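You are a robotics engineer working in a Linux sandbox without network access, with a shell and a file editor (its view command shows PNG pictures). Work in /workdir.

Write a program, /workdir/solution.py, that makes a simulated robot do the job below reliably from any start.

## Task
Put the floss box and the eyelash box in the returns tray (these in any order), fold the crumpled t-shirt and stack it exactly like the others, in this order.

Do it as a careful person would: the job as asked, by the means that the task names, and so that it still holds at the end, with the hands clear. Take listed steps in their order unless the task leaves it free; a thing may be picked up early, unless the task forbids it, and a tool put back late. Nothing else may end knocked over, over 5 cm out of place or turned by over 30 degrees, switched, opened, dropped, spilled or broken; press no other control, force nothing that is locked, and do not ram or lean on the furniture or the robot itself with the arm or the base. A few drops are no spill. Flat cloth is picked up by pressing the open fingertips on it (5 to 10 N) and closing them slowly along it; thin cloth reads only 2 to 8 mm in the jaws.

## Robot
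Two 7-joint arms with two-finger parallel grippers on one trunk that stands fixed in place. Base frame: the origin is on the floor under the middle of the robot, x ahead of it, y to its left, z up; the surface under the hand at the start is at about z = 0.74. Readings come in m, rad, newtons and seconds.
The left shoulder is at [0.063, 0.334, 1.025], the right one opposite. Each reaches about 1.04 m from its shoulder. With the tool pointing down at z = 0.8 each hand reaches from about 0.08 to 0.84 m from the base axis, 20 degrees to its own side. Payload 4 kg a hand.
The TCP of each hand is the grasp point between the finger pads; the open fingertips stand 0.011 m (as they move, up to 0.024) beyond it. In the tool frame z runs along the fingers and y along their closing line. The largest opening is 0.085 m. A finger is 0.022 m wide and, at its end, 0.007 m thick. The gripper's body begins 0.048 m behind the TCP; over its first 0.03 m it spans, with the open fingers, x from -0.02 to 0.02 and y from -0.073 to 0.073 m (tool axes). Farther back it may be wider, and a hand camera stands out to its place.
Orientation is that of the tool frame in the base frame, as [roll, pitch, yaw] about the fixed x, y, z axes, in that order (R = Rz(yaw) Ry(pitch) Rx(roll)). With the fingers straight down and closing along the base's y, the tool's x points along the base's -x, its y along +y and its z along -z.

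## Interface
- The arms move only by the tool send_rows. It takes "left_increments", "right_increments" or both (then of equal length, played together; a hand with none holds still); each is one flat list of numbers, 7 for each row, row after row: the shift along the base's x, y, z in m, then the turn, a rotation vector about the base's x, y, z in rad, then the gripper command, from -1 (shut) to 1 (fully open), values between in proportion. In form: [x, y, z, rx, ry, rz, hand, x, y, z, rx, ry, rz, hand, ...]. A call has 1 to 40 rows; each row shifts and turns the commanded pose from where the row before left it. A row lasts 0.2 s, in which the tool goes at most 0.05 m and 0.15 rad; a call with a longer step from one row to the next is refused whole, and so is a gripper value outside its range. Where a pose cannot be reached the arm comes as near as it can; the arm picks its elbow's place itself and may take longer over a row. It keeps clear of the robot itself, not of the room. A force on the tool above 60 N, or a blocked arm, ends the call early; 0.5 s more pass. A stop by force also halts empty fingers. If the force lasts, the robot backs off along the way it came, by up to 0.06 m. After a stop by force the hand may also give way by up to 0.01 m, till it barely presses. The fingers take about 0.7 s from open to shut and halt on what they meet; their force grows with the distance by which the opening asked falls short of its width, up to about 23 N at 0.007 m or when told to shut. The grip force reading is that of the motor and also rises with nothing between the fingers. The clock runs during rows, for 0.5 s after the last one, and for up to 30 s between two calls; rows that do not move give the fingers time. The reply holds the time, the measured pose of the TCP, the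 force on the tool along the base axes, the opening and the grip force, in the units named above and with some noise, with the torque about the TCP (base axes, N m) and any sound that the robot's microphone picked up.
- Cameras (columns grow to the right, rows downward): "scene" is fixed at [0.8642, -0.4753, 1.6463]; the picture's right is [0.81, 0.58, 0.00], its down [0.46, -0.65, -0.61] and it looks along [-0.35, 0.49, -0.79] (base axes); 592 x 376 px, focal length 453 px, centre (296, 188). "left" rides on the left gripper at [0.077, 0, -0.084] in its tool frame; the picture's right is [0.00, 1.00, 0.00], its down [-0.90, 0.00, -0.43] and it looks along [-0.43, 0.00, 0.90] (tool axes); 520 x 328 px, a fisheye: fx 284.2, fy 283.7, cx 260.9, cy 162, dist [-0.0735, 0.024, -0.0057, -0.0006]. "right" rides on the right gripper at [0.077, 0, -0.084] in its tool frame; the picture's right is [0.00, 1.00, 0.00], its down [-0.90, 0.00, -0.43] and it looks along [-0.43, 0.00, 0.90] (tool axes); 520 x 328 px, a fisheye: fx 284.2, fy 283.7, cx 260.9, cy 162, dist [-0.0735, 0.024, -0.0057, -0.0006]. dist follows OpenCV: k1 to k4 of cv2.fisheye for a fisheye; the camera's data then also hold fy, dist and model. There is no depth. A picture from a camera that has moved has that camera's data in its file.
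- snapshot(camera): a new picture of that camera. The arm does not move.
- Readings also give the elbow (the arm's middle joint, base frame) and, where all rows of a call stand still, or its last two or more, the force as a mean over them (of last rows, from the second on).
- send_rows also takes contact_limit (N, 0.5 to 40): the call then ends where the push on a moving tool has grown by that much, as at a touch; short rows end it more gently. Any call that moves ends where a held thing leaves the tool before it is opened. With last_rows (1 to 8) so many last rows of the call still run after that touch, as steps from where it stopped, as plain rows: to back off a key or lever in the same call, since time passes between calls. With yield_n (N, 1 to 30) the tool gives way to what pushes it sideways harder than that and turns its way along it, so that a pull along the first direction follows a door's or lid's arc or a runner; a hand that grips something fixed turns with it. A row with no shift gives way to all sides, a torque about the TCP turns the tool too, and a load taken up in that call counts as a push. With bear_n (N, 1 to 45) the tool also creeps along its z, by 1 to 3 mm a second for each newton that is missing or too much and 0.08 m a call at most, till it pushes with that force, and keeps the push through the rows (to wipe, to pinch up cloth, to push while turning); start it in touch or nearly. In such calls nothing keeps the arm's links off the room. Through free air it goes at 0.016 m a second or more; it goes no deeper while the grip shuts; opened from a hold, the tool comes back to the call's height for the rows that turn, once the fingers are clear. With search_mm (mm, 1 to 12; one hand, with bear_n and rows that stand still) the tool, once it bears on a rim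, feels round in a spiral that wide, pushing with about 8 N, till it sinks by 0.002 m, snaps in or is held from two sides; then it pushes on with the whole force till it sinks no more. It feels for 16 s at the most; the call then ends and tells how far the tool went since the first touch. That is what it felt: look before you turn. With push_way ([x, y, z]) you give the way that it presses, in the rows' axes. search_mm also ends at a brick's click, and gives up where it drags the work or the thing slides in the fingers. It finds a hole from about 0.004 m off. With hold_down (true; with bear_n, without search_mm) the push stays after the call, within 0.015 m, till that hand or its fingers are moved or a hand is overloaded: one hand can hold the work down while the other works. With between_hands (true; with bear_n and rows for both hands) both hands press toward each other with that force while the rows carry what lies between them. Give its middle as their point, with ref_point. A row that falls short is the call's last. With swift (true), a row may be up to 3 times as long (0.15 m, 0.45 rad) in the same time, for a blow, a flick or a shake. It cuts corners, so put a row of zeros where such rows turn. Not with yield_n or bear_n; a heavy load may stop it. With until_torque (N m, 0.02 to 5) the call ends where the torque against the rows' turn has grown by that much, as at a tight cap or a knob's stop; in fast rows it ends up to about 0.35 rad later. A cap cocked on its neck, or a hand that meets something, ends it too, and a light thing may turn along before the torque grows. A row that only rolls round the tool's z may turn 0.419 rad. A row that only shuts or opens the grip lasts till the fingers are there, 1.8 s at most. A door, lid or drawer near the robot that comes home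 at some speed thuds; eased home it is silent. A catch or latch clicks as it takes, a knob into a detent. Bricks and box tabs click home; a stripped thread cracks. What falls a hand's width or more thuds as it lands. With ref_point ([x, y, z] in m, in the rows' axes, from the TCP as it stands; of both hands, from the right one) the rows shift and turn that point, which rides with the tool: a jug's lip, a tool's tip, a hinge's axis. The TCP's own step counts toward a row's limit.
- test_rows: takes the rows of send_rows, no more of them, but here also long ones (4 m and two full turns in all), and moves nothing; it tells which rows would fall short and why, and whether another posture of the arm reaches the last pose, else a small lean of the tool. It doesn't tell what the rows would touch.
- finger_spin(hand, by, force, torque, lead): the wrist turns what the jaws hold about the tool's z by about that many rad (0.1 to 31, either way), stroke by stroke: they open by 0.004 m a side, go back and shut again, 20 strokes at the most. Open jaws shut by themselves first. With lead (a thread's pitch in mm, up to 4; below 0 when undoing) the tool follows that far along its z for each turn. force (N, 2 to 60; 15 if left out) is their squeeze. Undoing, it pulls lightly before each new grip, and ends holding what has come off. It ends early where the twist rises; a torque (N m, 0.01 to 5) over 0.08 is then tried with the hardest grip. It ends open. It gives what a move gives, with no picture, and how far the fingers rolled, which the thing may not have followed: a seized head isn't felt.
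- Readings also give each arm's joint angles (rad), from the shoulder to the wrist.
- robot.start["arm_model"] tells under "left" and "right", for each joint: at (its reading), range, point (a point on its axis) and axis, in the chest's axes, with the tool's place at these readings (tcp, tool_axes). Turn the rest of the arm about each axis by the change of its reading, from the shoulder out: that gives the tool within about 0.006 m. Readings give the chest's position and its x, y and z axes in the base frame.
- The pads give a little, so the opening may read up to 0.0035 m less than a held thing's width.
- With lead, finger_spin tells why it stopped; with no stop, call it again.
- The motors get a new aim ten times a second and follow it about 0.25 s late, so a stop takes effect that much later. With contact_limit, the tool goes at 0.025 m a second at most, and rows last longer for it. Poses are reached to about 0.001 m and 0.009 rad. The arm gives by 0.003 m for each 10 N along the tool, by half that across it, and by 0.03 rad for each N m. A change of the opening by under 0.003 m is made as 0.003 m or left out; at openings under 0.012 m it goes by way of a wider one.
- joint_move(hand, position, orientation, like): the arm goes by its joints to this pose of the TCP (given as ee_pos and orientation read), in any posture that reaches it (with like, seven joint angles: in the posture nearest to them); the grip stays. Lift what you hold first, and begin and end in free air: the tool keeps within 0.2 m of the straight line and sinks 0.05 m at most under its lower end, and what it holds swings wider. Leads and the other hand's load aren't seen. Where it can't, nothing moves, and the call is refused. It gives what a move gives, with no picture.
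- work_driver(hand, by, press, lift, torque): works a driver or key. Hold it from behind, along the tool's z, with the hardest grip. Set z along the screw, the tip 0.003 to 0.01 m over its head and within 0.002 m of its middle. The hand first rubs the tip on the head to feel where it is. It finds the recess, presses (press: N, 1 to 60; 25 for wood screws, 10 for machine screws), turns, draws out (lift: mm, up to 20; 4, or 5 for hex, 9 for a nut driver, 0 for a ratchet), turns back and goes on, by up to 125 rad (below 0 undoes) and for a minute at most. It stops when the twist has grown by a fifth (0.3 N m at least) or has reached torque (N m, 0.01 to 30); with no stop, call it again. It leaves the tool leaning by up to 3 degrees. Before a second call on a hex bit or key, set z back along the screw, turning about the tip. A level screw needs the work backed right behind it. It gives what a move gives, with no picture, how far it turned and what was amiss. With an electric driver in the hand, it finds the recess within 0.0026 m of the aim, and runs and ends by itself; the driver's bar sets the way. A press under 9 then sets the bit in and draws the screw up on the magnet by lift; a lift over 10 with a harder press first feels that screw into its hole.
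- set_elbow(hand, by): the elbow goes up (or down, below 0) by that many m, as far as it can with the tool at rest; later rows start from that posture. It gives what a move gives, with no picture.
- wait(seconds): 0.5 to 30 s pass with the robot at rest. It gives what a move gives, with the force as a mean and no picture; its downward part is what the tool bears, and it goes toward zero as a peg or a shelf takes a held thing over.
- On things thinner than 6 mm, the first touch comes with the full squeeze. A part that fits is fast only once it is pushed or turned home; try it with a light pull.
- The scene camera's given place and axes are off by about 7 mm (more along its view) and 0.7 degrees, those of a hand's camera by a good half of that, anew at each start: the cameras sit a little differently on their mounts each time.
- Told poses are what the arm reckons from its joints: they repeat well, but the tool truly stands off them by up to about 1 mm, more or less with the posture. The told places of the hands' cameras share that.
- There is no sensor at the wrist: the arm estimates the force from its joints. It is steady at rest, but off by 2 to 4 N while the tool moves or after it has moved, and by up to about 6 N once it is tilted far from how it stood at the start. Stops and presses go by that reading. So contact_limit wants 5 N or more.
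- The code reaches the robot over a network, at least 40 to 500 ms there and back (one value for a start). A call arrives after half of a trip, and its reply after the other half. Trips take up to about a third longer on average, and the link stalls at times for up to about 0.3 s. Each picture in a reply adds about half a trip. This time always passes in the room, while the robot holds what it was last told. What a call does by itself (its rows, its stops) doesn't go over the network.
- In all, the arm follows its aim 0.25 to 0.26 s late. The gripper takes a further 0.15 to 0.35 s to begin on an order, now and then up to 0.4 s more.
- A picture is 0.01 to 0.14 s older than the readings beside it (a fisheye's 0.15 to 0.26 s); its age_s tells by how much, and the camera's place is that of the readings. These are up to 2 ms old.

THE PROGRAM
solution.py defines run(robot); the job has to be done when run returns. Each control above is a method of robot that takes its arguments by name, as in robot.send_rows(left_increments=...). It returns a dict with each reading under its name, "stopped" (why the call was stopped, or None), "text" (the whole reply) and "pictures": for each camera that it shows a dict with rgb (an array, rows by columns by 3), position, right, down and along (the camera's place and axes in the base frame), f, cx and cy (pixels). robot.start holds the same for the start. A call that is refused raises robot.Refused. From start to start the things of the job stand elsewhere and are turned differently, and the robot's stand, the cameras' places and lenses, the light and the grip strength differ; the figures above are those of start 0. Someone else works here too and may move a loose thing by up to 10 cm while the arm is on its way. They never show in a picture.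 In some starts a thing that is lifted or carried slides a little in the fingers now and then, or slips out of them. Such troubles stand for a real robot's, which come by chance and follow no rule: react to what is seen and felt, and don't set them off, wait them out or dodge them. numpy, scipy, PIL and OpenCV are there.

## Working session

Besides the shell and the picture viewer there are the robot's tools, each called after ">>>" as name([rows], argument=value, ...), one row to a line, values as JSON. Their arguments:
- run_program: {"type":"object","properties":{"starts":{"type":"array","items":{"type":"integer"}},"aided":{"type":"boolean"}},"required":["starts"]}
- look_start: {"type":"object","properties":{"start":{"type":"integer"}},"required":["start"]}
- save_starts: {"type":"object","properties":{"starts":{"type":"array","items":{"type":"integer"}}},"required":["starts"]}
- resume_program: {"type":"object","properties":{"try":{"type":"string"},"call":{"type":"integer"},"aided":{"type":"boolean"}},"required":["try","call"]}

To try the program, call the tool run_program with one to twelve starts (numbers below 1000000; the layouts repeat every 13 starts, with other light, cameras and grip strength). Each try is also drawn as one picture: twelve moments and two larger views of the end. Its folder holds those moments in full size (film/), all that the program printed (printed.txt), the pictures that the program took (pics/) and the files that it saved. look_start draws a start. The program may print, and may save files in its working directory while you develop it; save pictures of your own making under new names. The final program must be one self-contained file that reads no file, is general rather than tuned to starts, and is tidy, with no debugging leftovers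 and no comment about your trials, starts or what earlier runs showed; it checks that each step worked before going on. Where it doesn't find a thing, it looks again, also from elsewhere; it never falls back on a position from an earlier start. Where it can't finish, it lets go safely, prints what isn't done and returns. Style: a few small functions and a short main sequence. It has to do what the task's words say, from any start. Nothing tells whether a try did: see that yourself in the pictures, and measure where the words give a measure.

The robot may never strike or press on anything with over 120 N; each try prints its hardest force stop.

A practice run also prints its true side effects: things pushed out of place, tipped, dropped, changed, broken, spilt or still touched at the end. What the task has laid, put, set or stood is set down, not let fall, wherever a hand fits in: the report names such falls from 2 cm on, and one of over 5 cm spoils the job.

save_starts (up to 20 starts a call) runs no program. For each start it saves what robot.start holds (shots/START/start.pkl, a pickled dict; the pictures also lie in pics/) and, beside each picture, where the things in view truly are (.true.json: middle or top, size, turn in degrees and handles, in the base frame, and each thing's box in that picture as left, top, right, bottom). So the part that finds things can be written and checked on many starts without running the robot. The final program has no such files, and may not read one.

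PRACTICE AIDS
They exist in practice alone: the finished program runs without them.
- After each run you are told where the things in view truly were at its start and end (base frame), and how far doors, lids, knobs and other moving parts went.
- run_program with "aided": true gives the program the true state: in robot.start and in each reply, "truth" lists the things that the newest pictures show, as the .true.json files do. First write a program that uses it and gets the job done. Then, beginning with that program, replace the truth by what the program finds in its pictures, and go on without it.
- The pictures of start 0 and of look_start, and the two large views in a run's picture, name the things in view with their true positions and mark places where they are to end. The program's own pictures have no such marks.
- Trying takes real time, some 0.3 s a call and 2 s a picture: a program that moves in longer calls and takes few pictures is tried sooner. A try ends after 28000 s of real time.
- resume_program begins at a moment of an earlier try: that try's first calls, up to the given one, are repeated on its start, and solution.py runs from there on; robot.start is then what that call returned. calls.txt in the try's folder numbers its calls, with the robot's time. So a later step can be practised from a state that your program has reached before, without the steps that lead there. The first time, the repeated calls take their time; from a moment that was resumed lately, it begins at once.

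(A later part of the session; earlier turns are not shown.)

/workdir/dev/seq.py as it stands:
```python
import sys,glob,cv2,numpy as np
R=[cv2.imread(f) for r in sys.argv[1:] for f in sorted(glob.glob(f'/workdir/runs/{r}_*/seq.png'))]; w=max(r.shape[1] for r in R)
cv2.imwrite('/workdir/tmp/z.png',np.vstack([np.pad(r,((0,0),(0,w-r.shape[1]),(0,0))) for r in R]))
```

View /workdir/tmp/z.png

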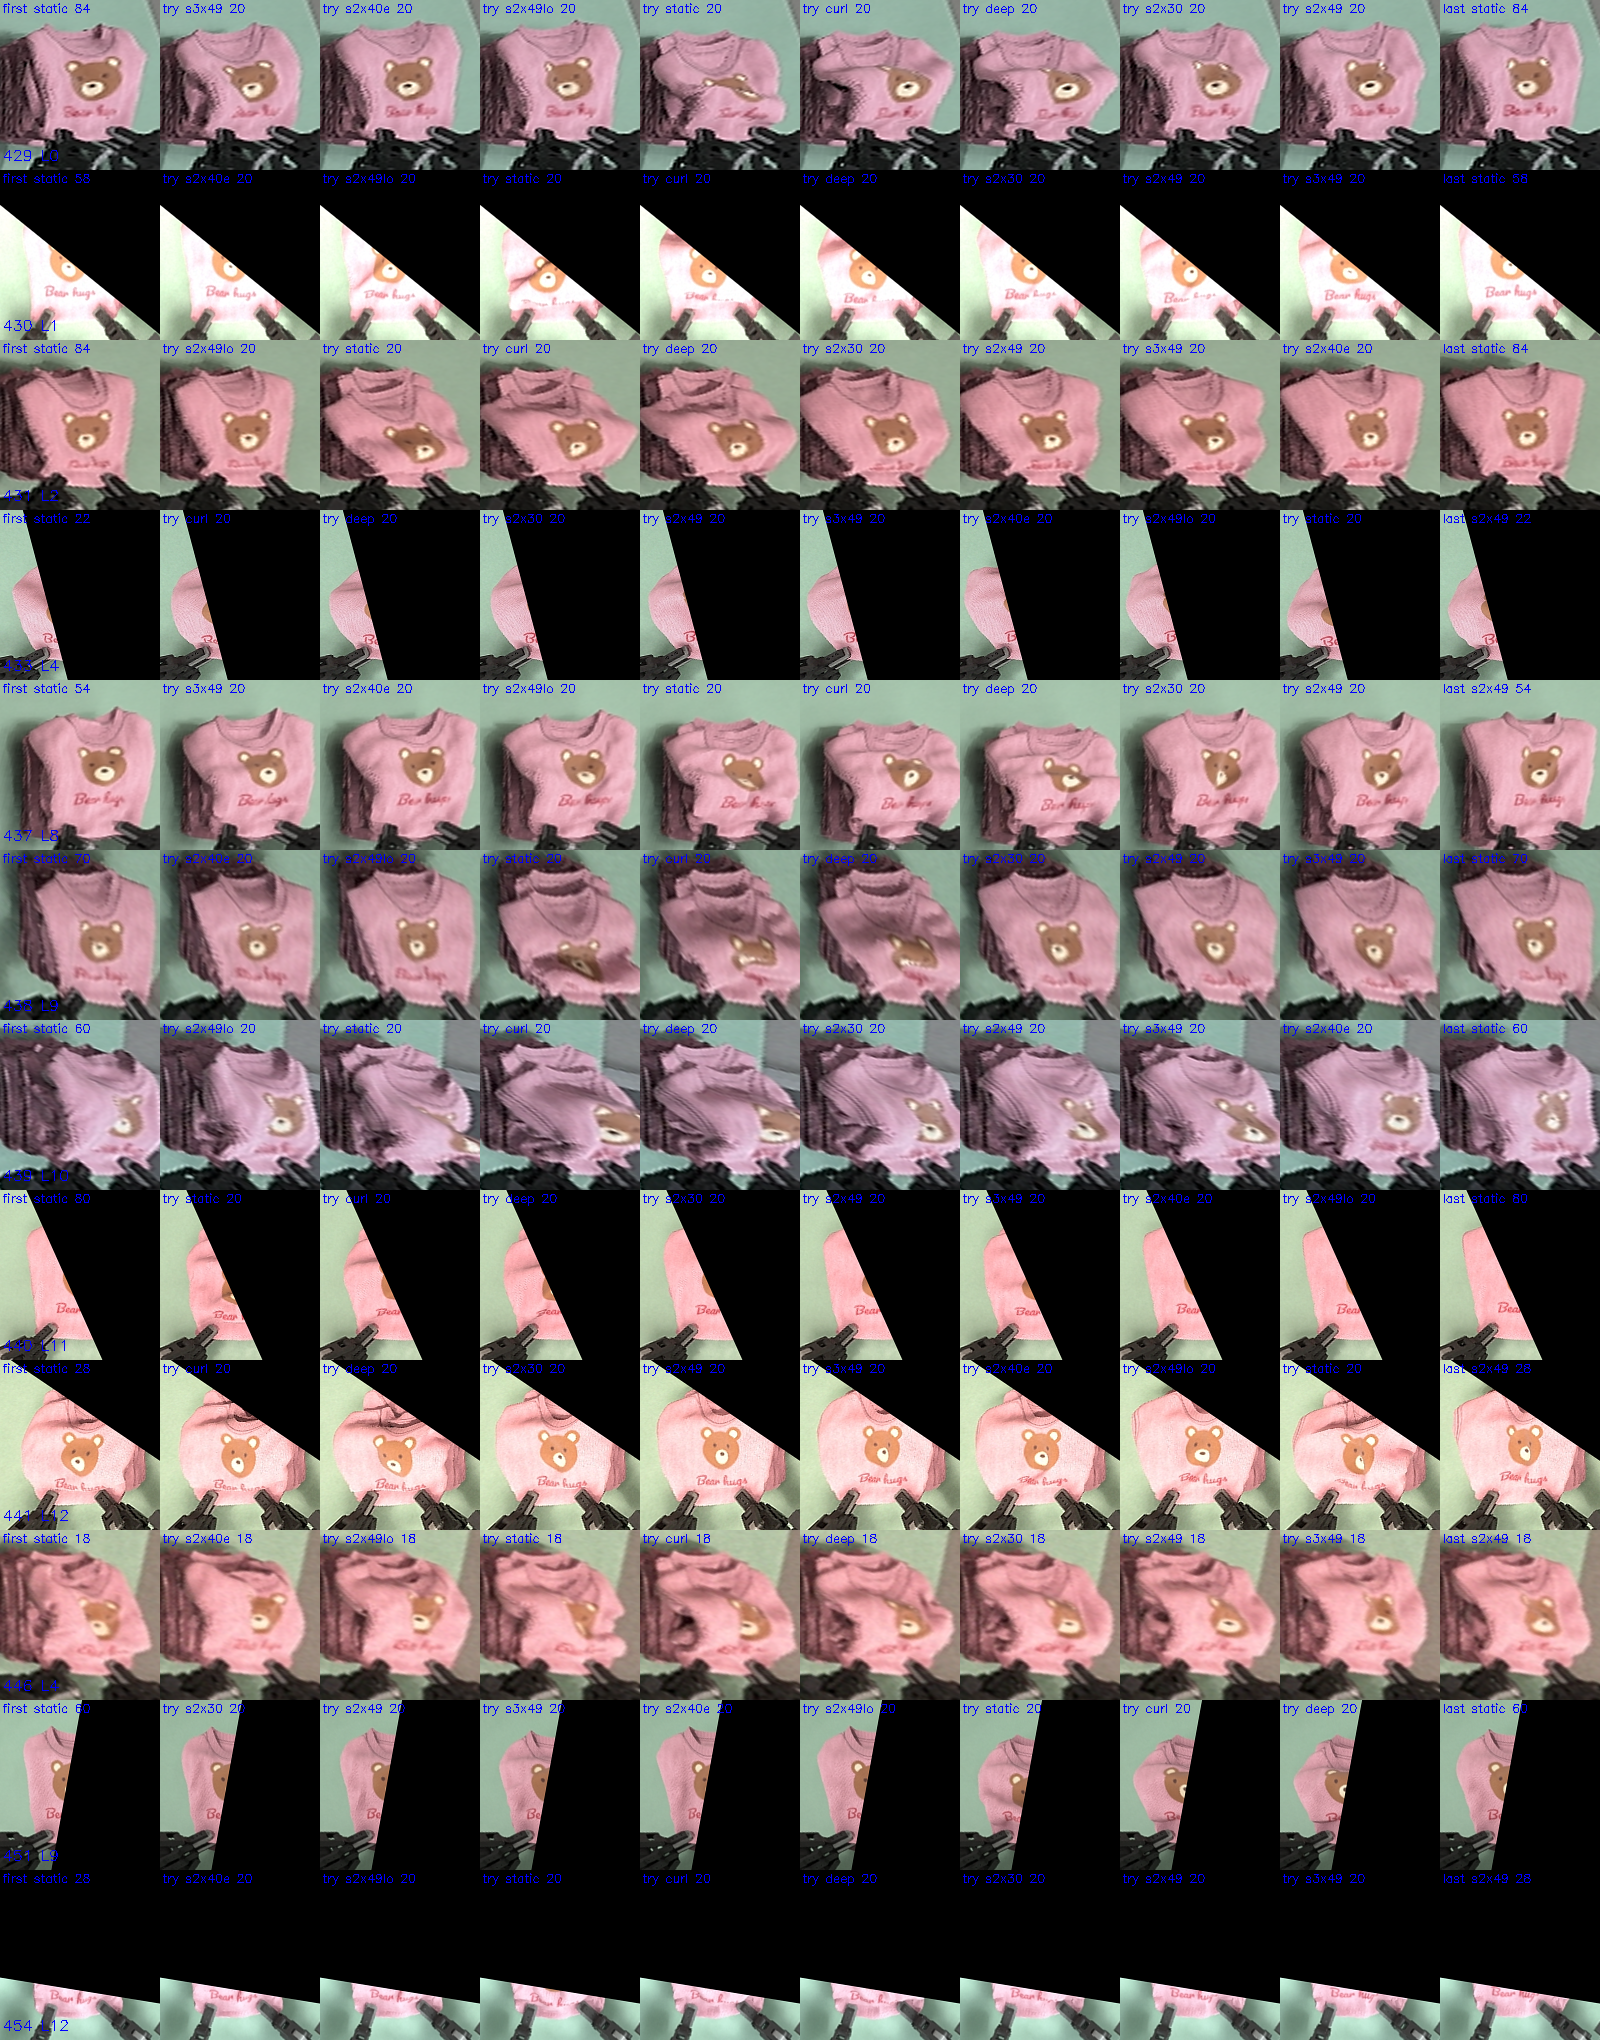

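```bash
cd /workdir && tail -62 runs/045_start446/calls.txt | cut -c1-150 | head -30; python3 - <<'E'
import re,glob
for k in (429,439,433,446,441,454):
    log=open(f'runs/045_start{k}/log.txt').read(); calls=open(f'runs/045_start{k}/calls.txt').read().split('\n')
    T={}
    for l in calls:
        m=re.match(r'\s*(\d+)\D.*?([\d.]+) ?s',l)
        if m: T[int(m.group(1))]=float(m.group(2))
    out=[]
    for n,name in re.findall(r'\[(\d+) \d+s\] LAY try (\w+)',log):
        n=int(n)-2; out.append((name,round(T.get(n,0)-T.get(n-1,0),2)))
    print(k,sorted(out))
E
grep -h result runs/045_*/log.txt; python3 dev/seq.py 045; python3 -c "
import cv2,numpy as np
im=cv2.imread('/workdir/tmp/z.png'); h=230; n=im.shape[0]//h
rows=[im[i*h:(i+1)*h] for i in range(n)]
cv2.imwrite('/workdir/tmp/z.png',np.vstack([np.hstack(rows[i:i+3]) for i in range(0,len(rows),3)]))
"
```

```text
121 227.3 s send_rows
122 228.7 s send_rows
123 231.3 s send_rows
124 237.7 s send_rows
125 239.9 s send_rows
126 242.0 s wait
127 242.1 s snapshot
128 245.7 s send_rows
129 245.8 s snapshot
130 246.0 s snapshot
131 248.6 s send_rows
132 250.7 s wait
133 253.3 s send_rows
134 253.5 s snapshot
135 253.6 s snapshot
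136 256.4 s send_rows
137 258.5 s wait
138 261.3 s send_rows
139 261.4 s snapshot
140 261.6 s snapshot
141 264.5 s send_rows
142 266.6 s wait
143 269.6 s send_rows
144 269.7 s snapshot
145 269.8 s snapshot
146 273.6 s send_rows
147 275.7 s wait
148 279.3 s send_rows
149 279.5 s snapshot
150 279.7 s snapshot
429 [('curl', 3.6), ('deep', 3.7), ('s2x30', 3.0), ('s2x40e', 2.2), ('s2x49', 2.4), ('s2x49lo', 2.3), ('s3x49', 3.5), ('static', 2.8)]
439 [('curl', 3.2), ('deep', 4.3), ('s2x30', 2.3), ('s2x40e', 2.0), ('s2x49', 2.9), ('s2x49lo', 2.3), ('s3x49', 2.7), ('static', 2.8)]
433 [('curl', 3.4), ('deep', 4.8), ('s2x30', 2.7), ('s2x40e', 2.6), ('s2x49', 2.4), ('s2x49lo', 2.5), ('s3x49', 2.5), ('static', 3.5)]
446 [('curl', 3.6), ('deep', 5.0), ('s2x30', 2.4), ('s2x40e', 2.6), ('s2x49', 2.6), ('s2x49lo', 2.8), ('s3x49', 2.9), ('static', 3.0)]
441 [('curl', 3.2), ('deep', 3.7), ('s2x30', 2.7), ('s2x40e', 2.3), ('s2x49', 2.9), ('s2x49lo', 3.3), ('s3x49', 3.0), ('static', 3.0)]
454 [('curl', 3.2), ('deep', 3.4), ('s2x30', 3.0), ('s2x40e', 2.5), ('s2x49', 2.7), ('s2x49lo', 2.5), ('s3x49', 2.8), ('static', 2.8)]
[163 305s] result 429 [-0.118 -0.103] [0.116 0.109]
[177 331s] result 430 [-0.114 -0.104] [0.116 0.108]
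[177 331s] result 431 [-0.11  -0.107] [0.116 0.115]
[179 321s] result 433 [-0.12  -0.115] [0.101 0.121]
[177 373s] result 437 [-0.137 -0.12 ] [0.103 0.11 ]
[176 398s] result 438 [-0.109 -0.112] [0.123 0.116]
[177 315s] result 439 [-0.117 -0.109] [0.11  0.114]
[187 358s] result 440 [-0.118 -0.116] [0.111 0.111]
[235 346s] result 441 [-0.115 -0.108] [0.11  0.129]
[179 330s] result 446 [-0.114 -0.111] [0.101 0.111]
[177 375s] result 451 [-0.114 -0.118] [0.116 0.113]
[177 317s] result 454 [-0.111 -0.128] [0.119 0.09 ]
```

View /workdir/tmp/z.png

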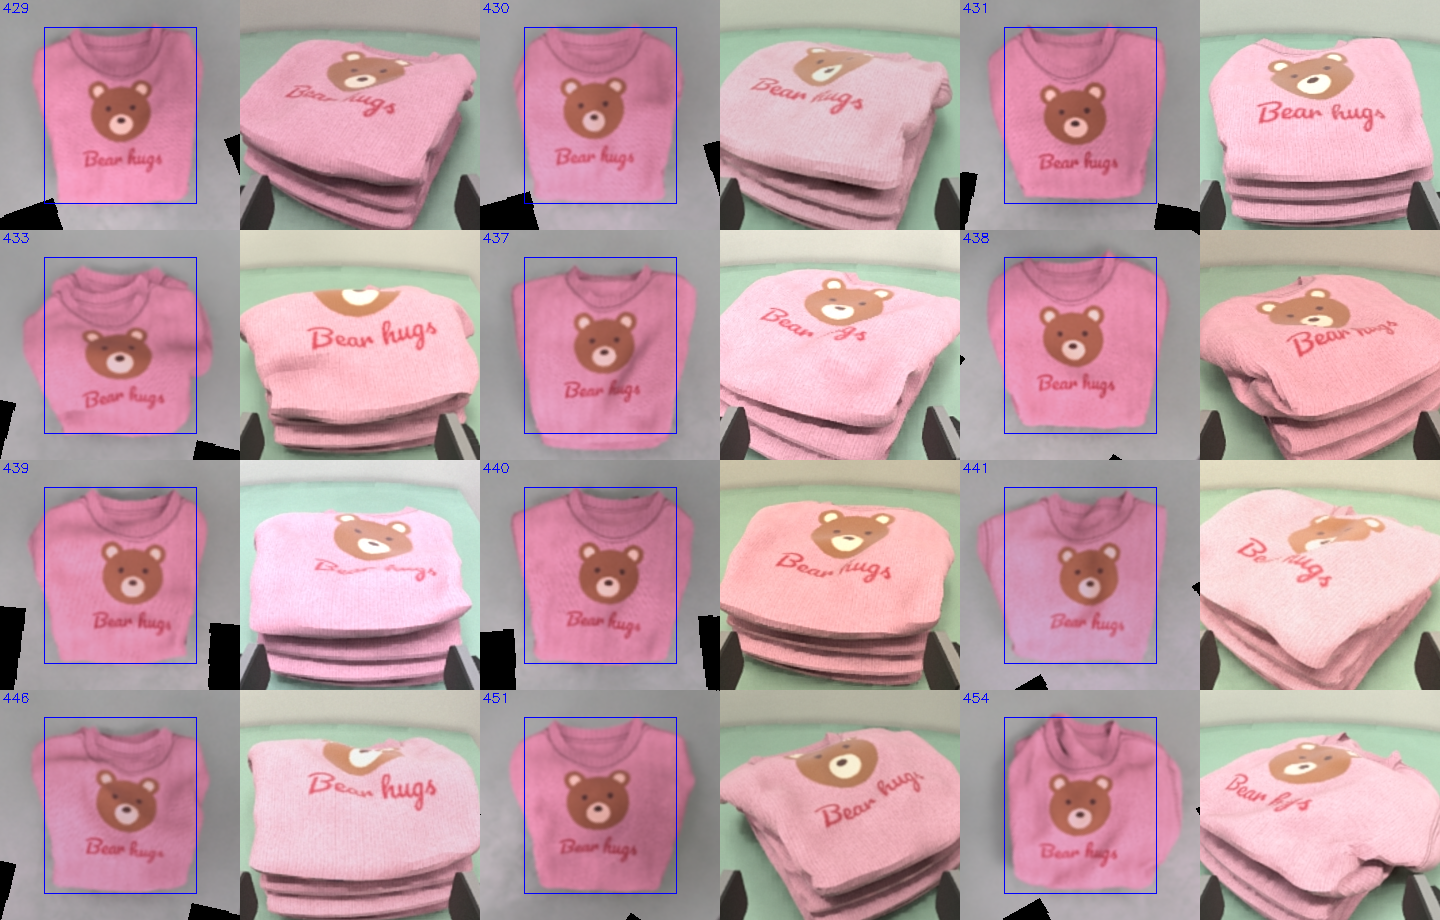

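```bash
cd /workdir && ls runs/045_start437/pics | tail -8; grep -v "mean force" runs/045_start437/log.txt | sed -n '/\] pile/p;/LAY/p;/hold/p' | cut -c1-170; python3 - <<'E'
import glob,cv2,numpy as np
fs=sorted(glob.glob('runs/045_start437/pics/*_scene.png'))[-10:]
im=cv2.imread(fs[0]); 
fl=sorted(glob.glob('runs/045_start437/film/*'))
print(fl[-5:])
cv2.imwrite('tmp/z.png',np.vstack([np.hstack([cv2.imread(f) for f in fs[:3]]),np.hstack([cv2.imread(f) for f in fs[-3:]])]))
E
```

```text
203_right.json
203_right.png
204_scene.json
204_scene.png
208_right.json
208_right.png
210_right.json
210_right.png
[15 34s] pile [ 0.858 -0.28 ] -21.4 [0.224 0.184] 0.789 [0.101 0.108]
[71 144s] hold {'left': (0.0048, [-0.2, 0.4, 7.9], 6.8), 'right': (0.0043, [-1.6, 0.0, 10.9], 27.2)}
[73 152s] hold {'left': (0.004, [0.8, -1.7, -1.8], 26.4), 'right': (0.0043, [-1.1, 0.7, -1.8], 26.5)}
[82 170s] hold {'left': (0.0036, [1.1, -0.5, 4.3], 27.2), 'right': (0.0032, [-1.4, 1.0, 5.8], 26.6)}
[84 175s] hold {'left': (0.0036, [3.0, 2.0, -3.7], 26.7), 'right': (0.0032, [0.1, -1.3, 0.2], 27.0)}
[94 199s] hold {'left': (0.0048, [0.8, 2.9, 1.1], 4.1), 'right': (0.0036, [0.3, -1.9, 3.2], 3.1)}
[95 201s] hold {'left': (0.0032, [1.5, 1.9, -2.8], 26.6), 'right': (0.0019, [-0.4, -3.4, -2.3], 27.1)}
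[106 225s] hold {'left': (0.0032, [1.7, 1.3, 1.3], 26.9), 'right': (0.0048, [-1.1, -0.9, 2.7], 5.3)}
[107 228s] hold {'left': (0.0032, [2.0, 2.4, -2.5], 27.0), 'right': (0.0048, [-0.6, -1.4, -1.6], 5.2)}
[118 244s] pile [ 0.862 -0.289] -19.9 [0.234 0.188] 0.786 [0.106 0.113]
[121 259s] hold {'left': (0.0067, [-2.6, -0.7, 10.8], 11.2), 'right': (0.0072, [-3.1, 2.0, 10.4], 14.9)}
[122 266s] hold {'left': (0.0065, [1.2, 1.2, -3.6], 8.8), 'right': (0.0067, [-0.5, 0.2, 0.8], 13.4)}
[125 272s] LAY hang neck [97, -10] 36 fold [[44, -86], [39, 78]] sh [[130, -83], [123, 66]] own [[54, 43], [73, -43], [57, -4], [86, -17]] top 1.041 w [0.006, 0.0067]
[128 276s] LAY first static 54 neck [98, -8] 14 fold [[-108, -91], [-113, 70]] sh [[108, -88], [82, 100]] own [[56, 41], [54, -54], [22, -3], [59, -14]] top 0.841 w [0.00
[133 285s] LAY try s3x49 20 neck [104, -1] 14 fold [[-106, -91], [-118, 59]] sh [[98, -98], [81, 93]] own [[48, 42], [58, -47], [25, -1], [55, -5]] top 0.848 w [0.0048, 0
[138 295s] LAY try s2x40e 20 neck [104, -7] 14 fold [[-106, -91], [-116, 59]] sh [[98, -104], [75, 104]] own [[57, 40], [65, -49], [41, -2], [64, -4]] top 0.844 w [0.0048
[143 305s] LAY try s2x49lo 20 neck [100, -10] 14 fold [[-111, -86], [-117, 60]] sh [[96, -107], [74, 105]] own [[44, 45], [59, -42], [39, -5], [53, 0]] top 0.848 w [0.004
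[148 314s] LAY try static 20 neck [79, -14] 14 fold [[-110, -85], [-115, 60]] sh [[75, -110], [64, 99]] own [[27, 37], [34, -41], [14, -14], [27, 0]] top 0.854 w [0.0043,
[153 324s] LAY try curl 20 neck [77, -18] 13 fold [[-111, -87], [-117, 60]] sh [[75, -103], [58, 102]] own [[19, 36], [23, -41], [8, -15], [19, 1]] top 0.86 w [0.004, 0.0
[158 335s] LAY try deep 20 neck [74, -24] 13 fold [[-109, -87], [-116, 61]] sh [[66, -110], [55, 100]] own [[17, 34], [20, -44], [10, -17], [12, 4]] top 0.857 w [0.004, 0
[163 344s] LAY try s2x30 20 neck [114, -15] 10 fold [[-109, -86], [-116, 60]] sh [[98, -111], [77, 108]] own [[50, 44], [52, -44], [49, -16], [48, 10]] top 0.844 w [0.003
[168 353s] LAY try s2x49 20 neck [95, -19] 13 fold [[-109, -86], [-116, 60]] sh [[95, -110], [79, 103]] own [[48, 49], [54, -41], [52, -17], [50, 14]] top 0.842 w [0.0036
[173 363s] LAY last s2x49 54 neck [114, -16] -10 fold [[-108, -87], [-116, 61]] sh [[104, -114], [86, 116]] own [[59, 54], [68, -36], [72, -14], [70, 23]] top 0.837 w [0.
['runs/045_start437/film/07_209s.png', 'runs/045_start437/film/08_267s.png', 'runs/045_start437/film/09_296s.png', 'runs/045_start437/film/10_336s.png', 'runs/045_start437/film/11_380s.png']
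```

View /workdir/tmp/z.png

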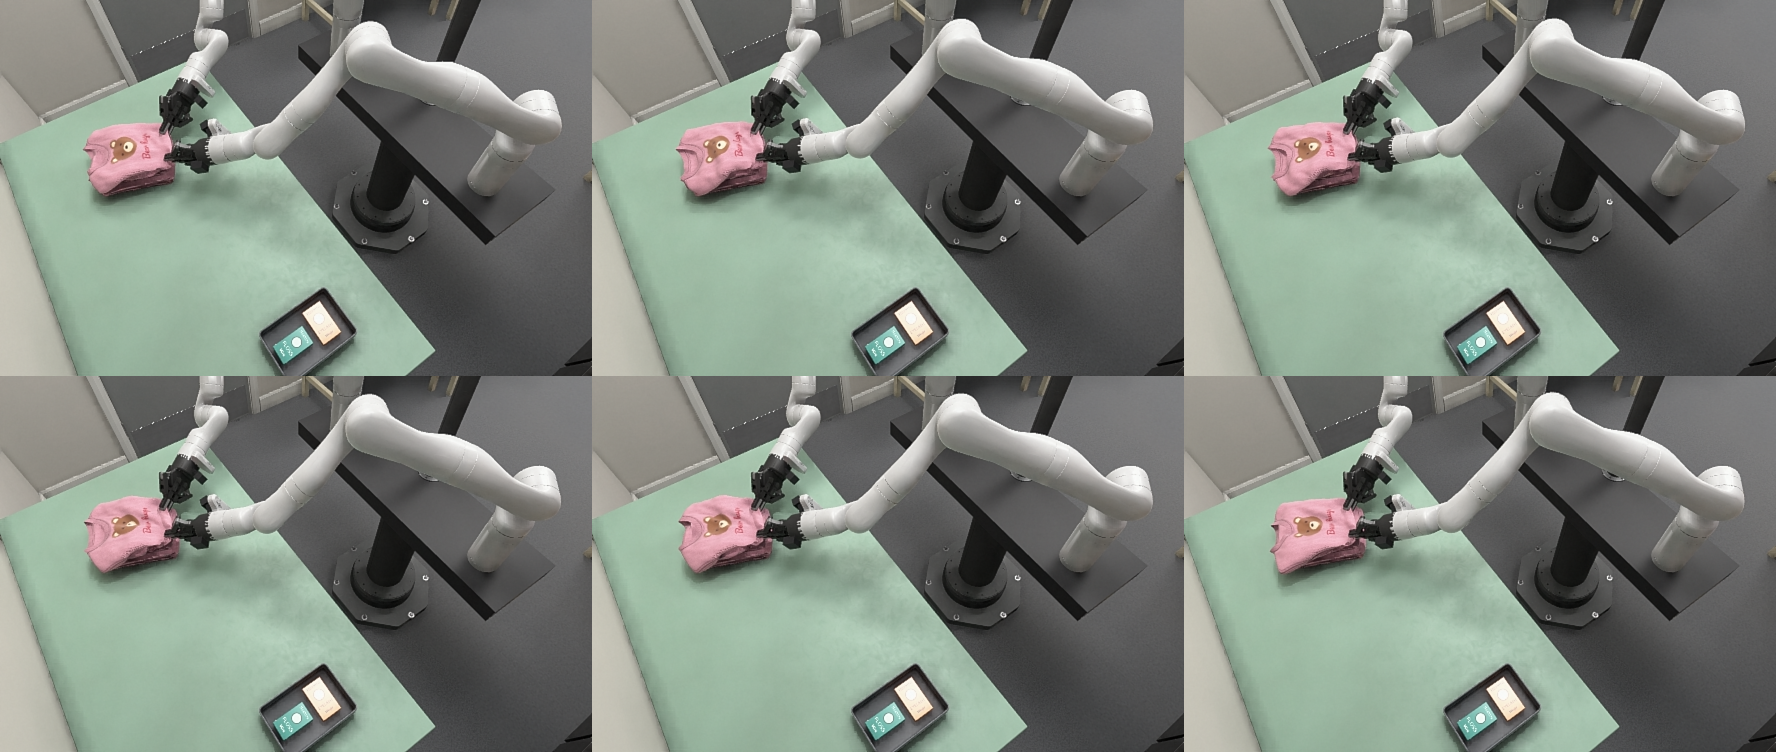

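```bash
cd /workdir && python3 - <<'E'
import glob,cv2,numpy as np,re
rows=[]
for k in (429,431,438,439,440,446):
    fs=sorted(glob.glob(f'runs/045_start{k}/pics/*_right.png'))
    rows.append(np.hstack([cv2.imread(f) for f in fs[-13:-11]]))
cv2.imwrite('tmp/z.png',np.vstack([np.hstack(rows[i:i+2]) for i in (0,2,4)]))
E
```

```text
(no output)
```

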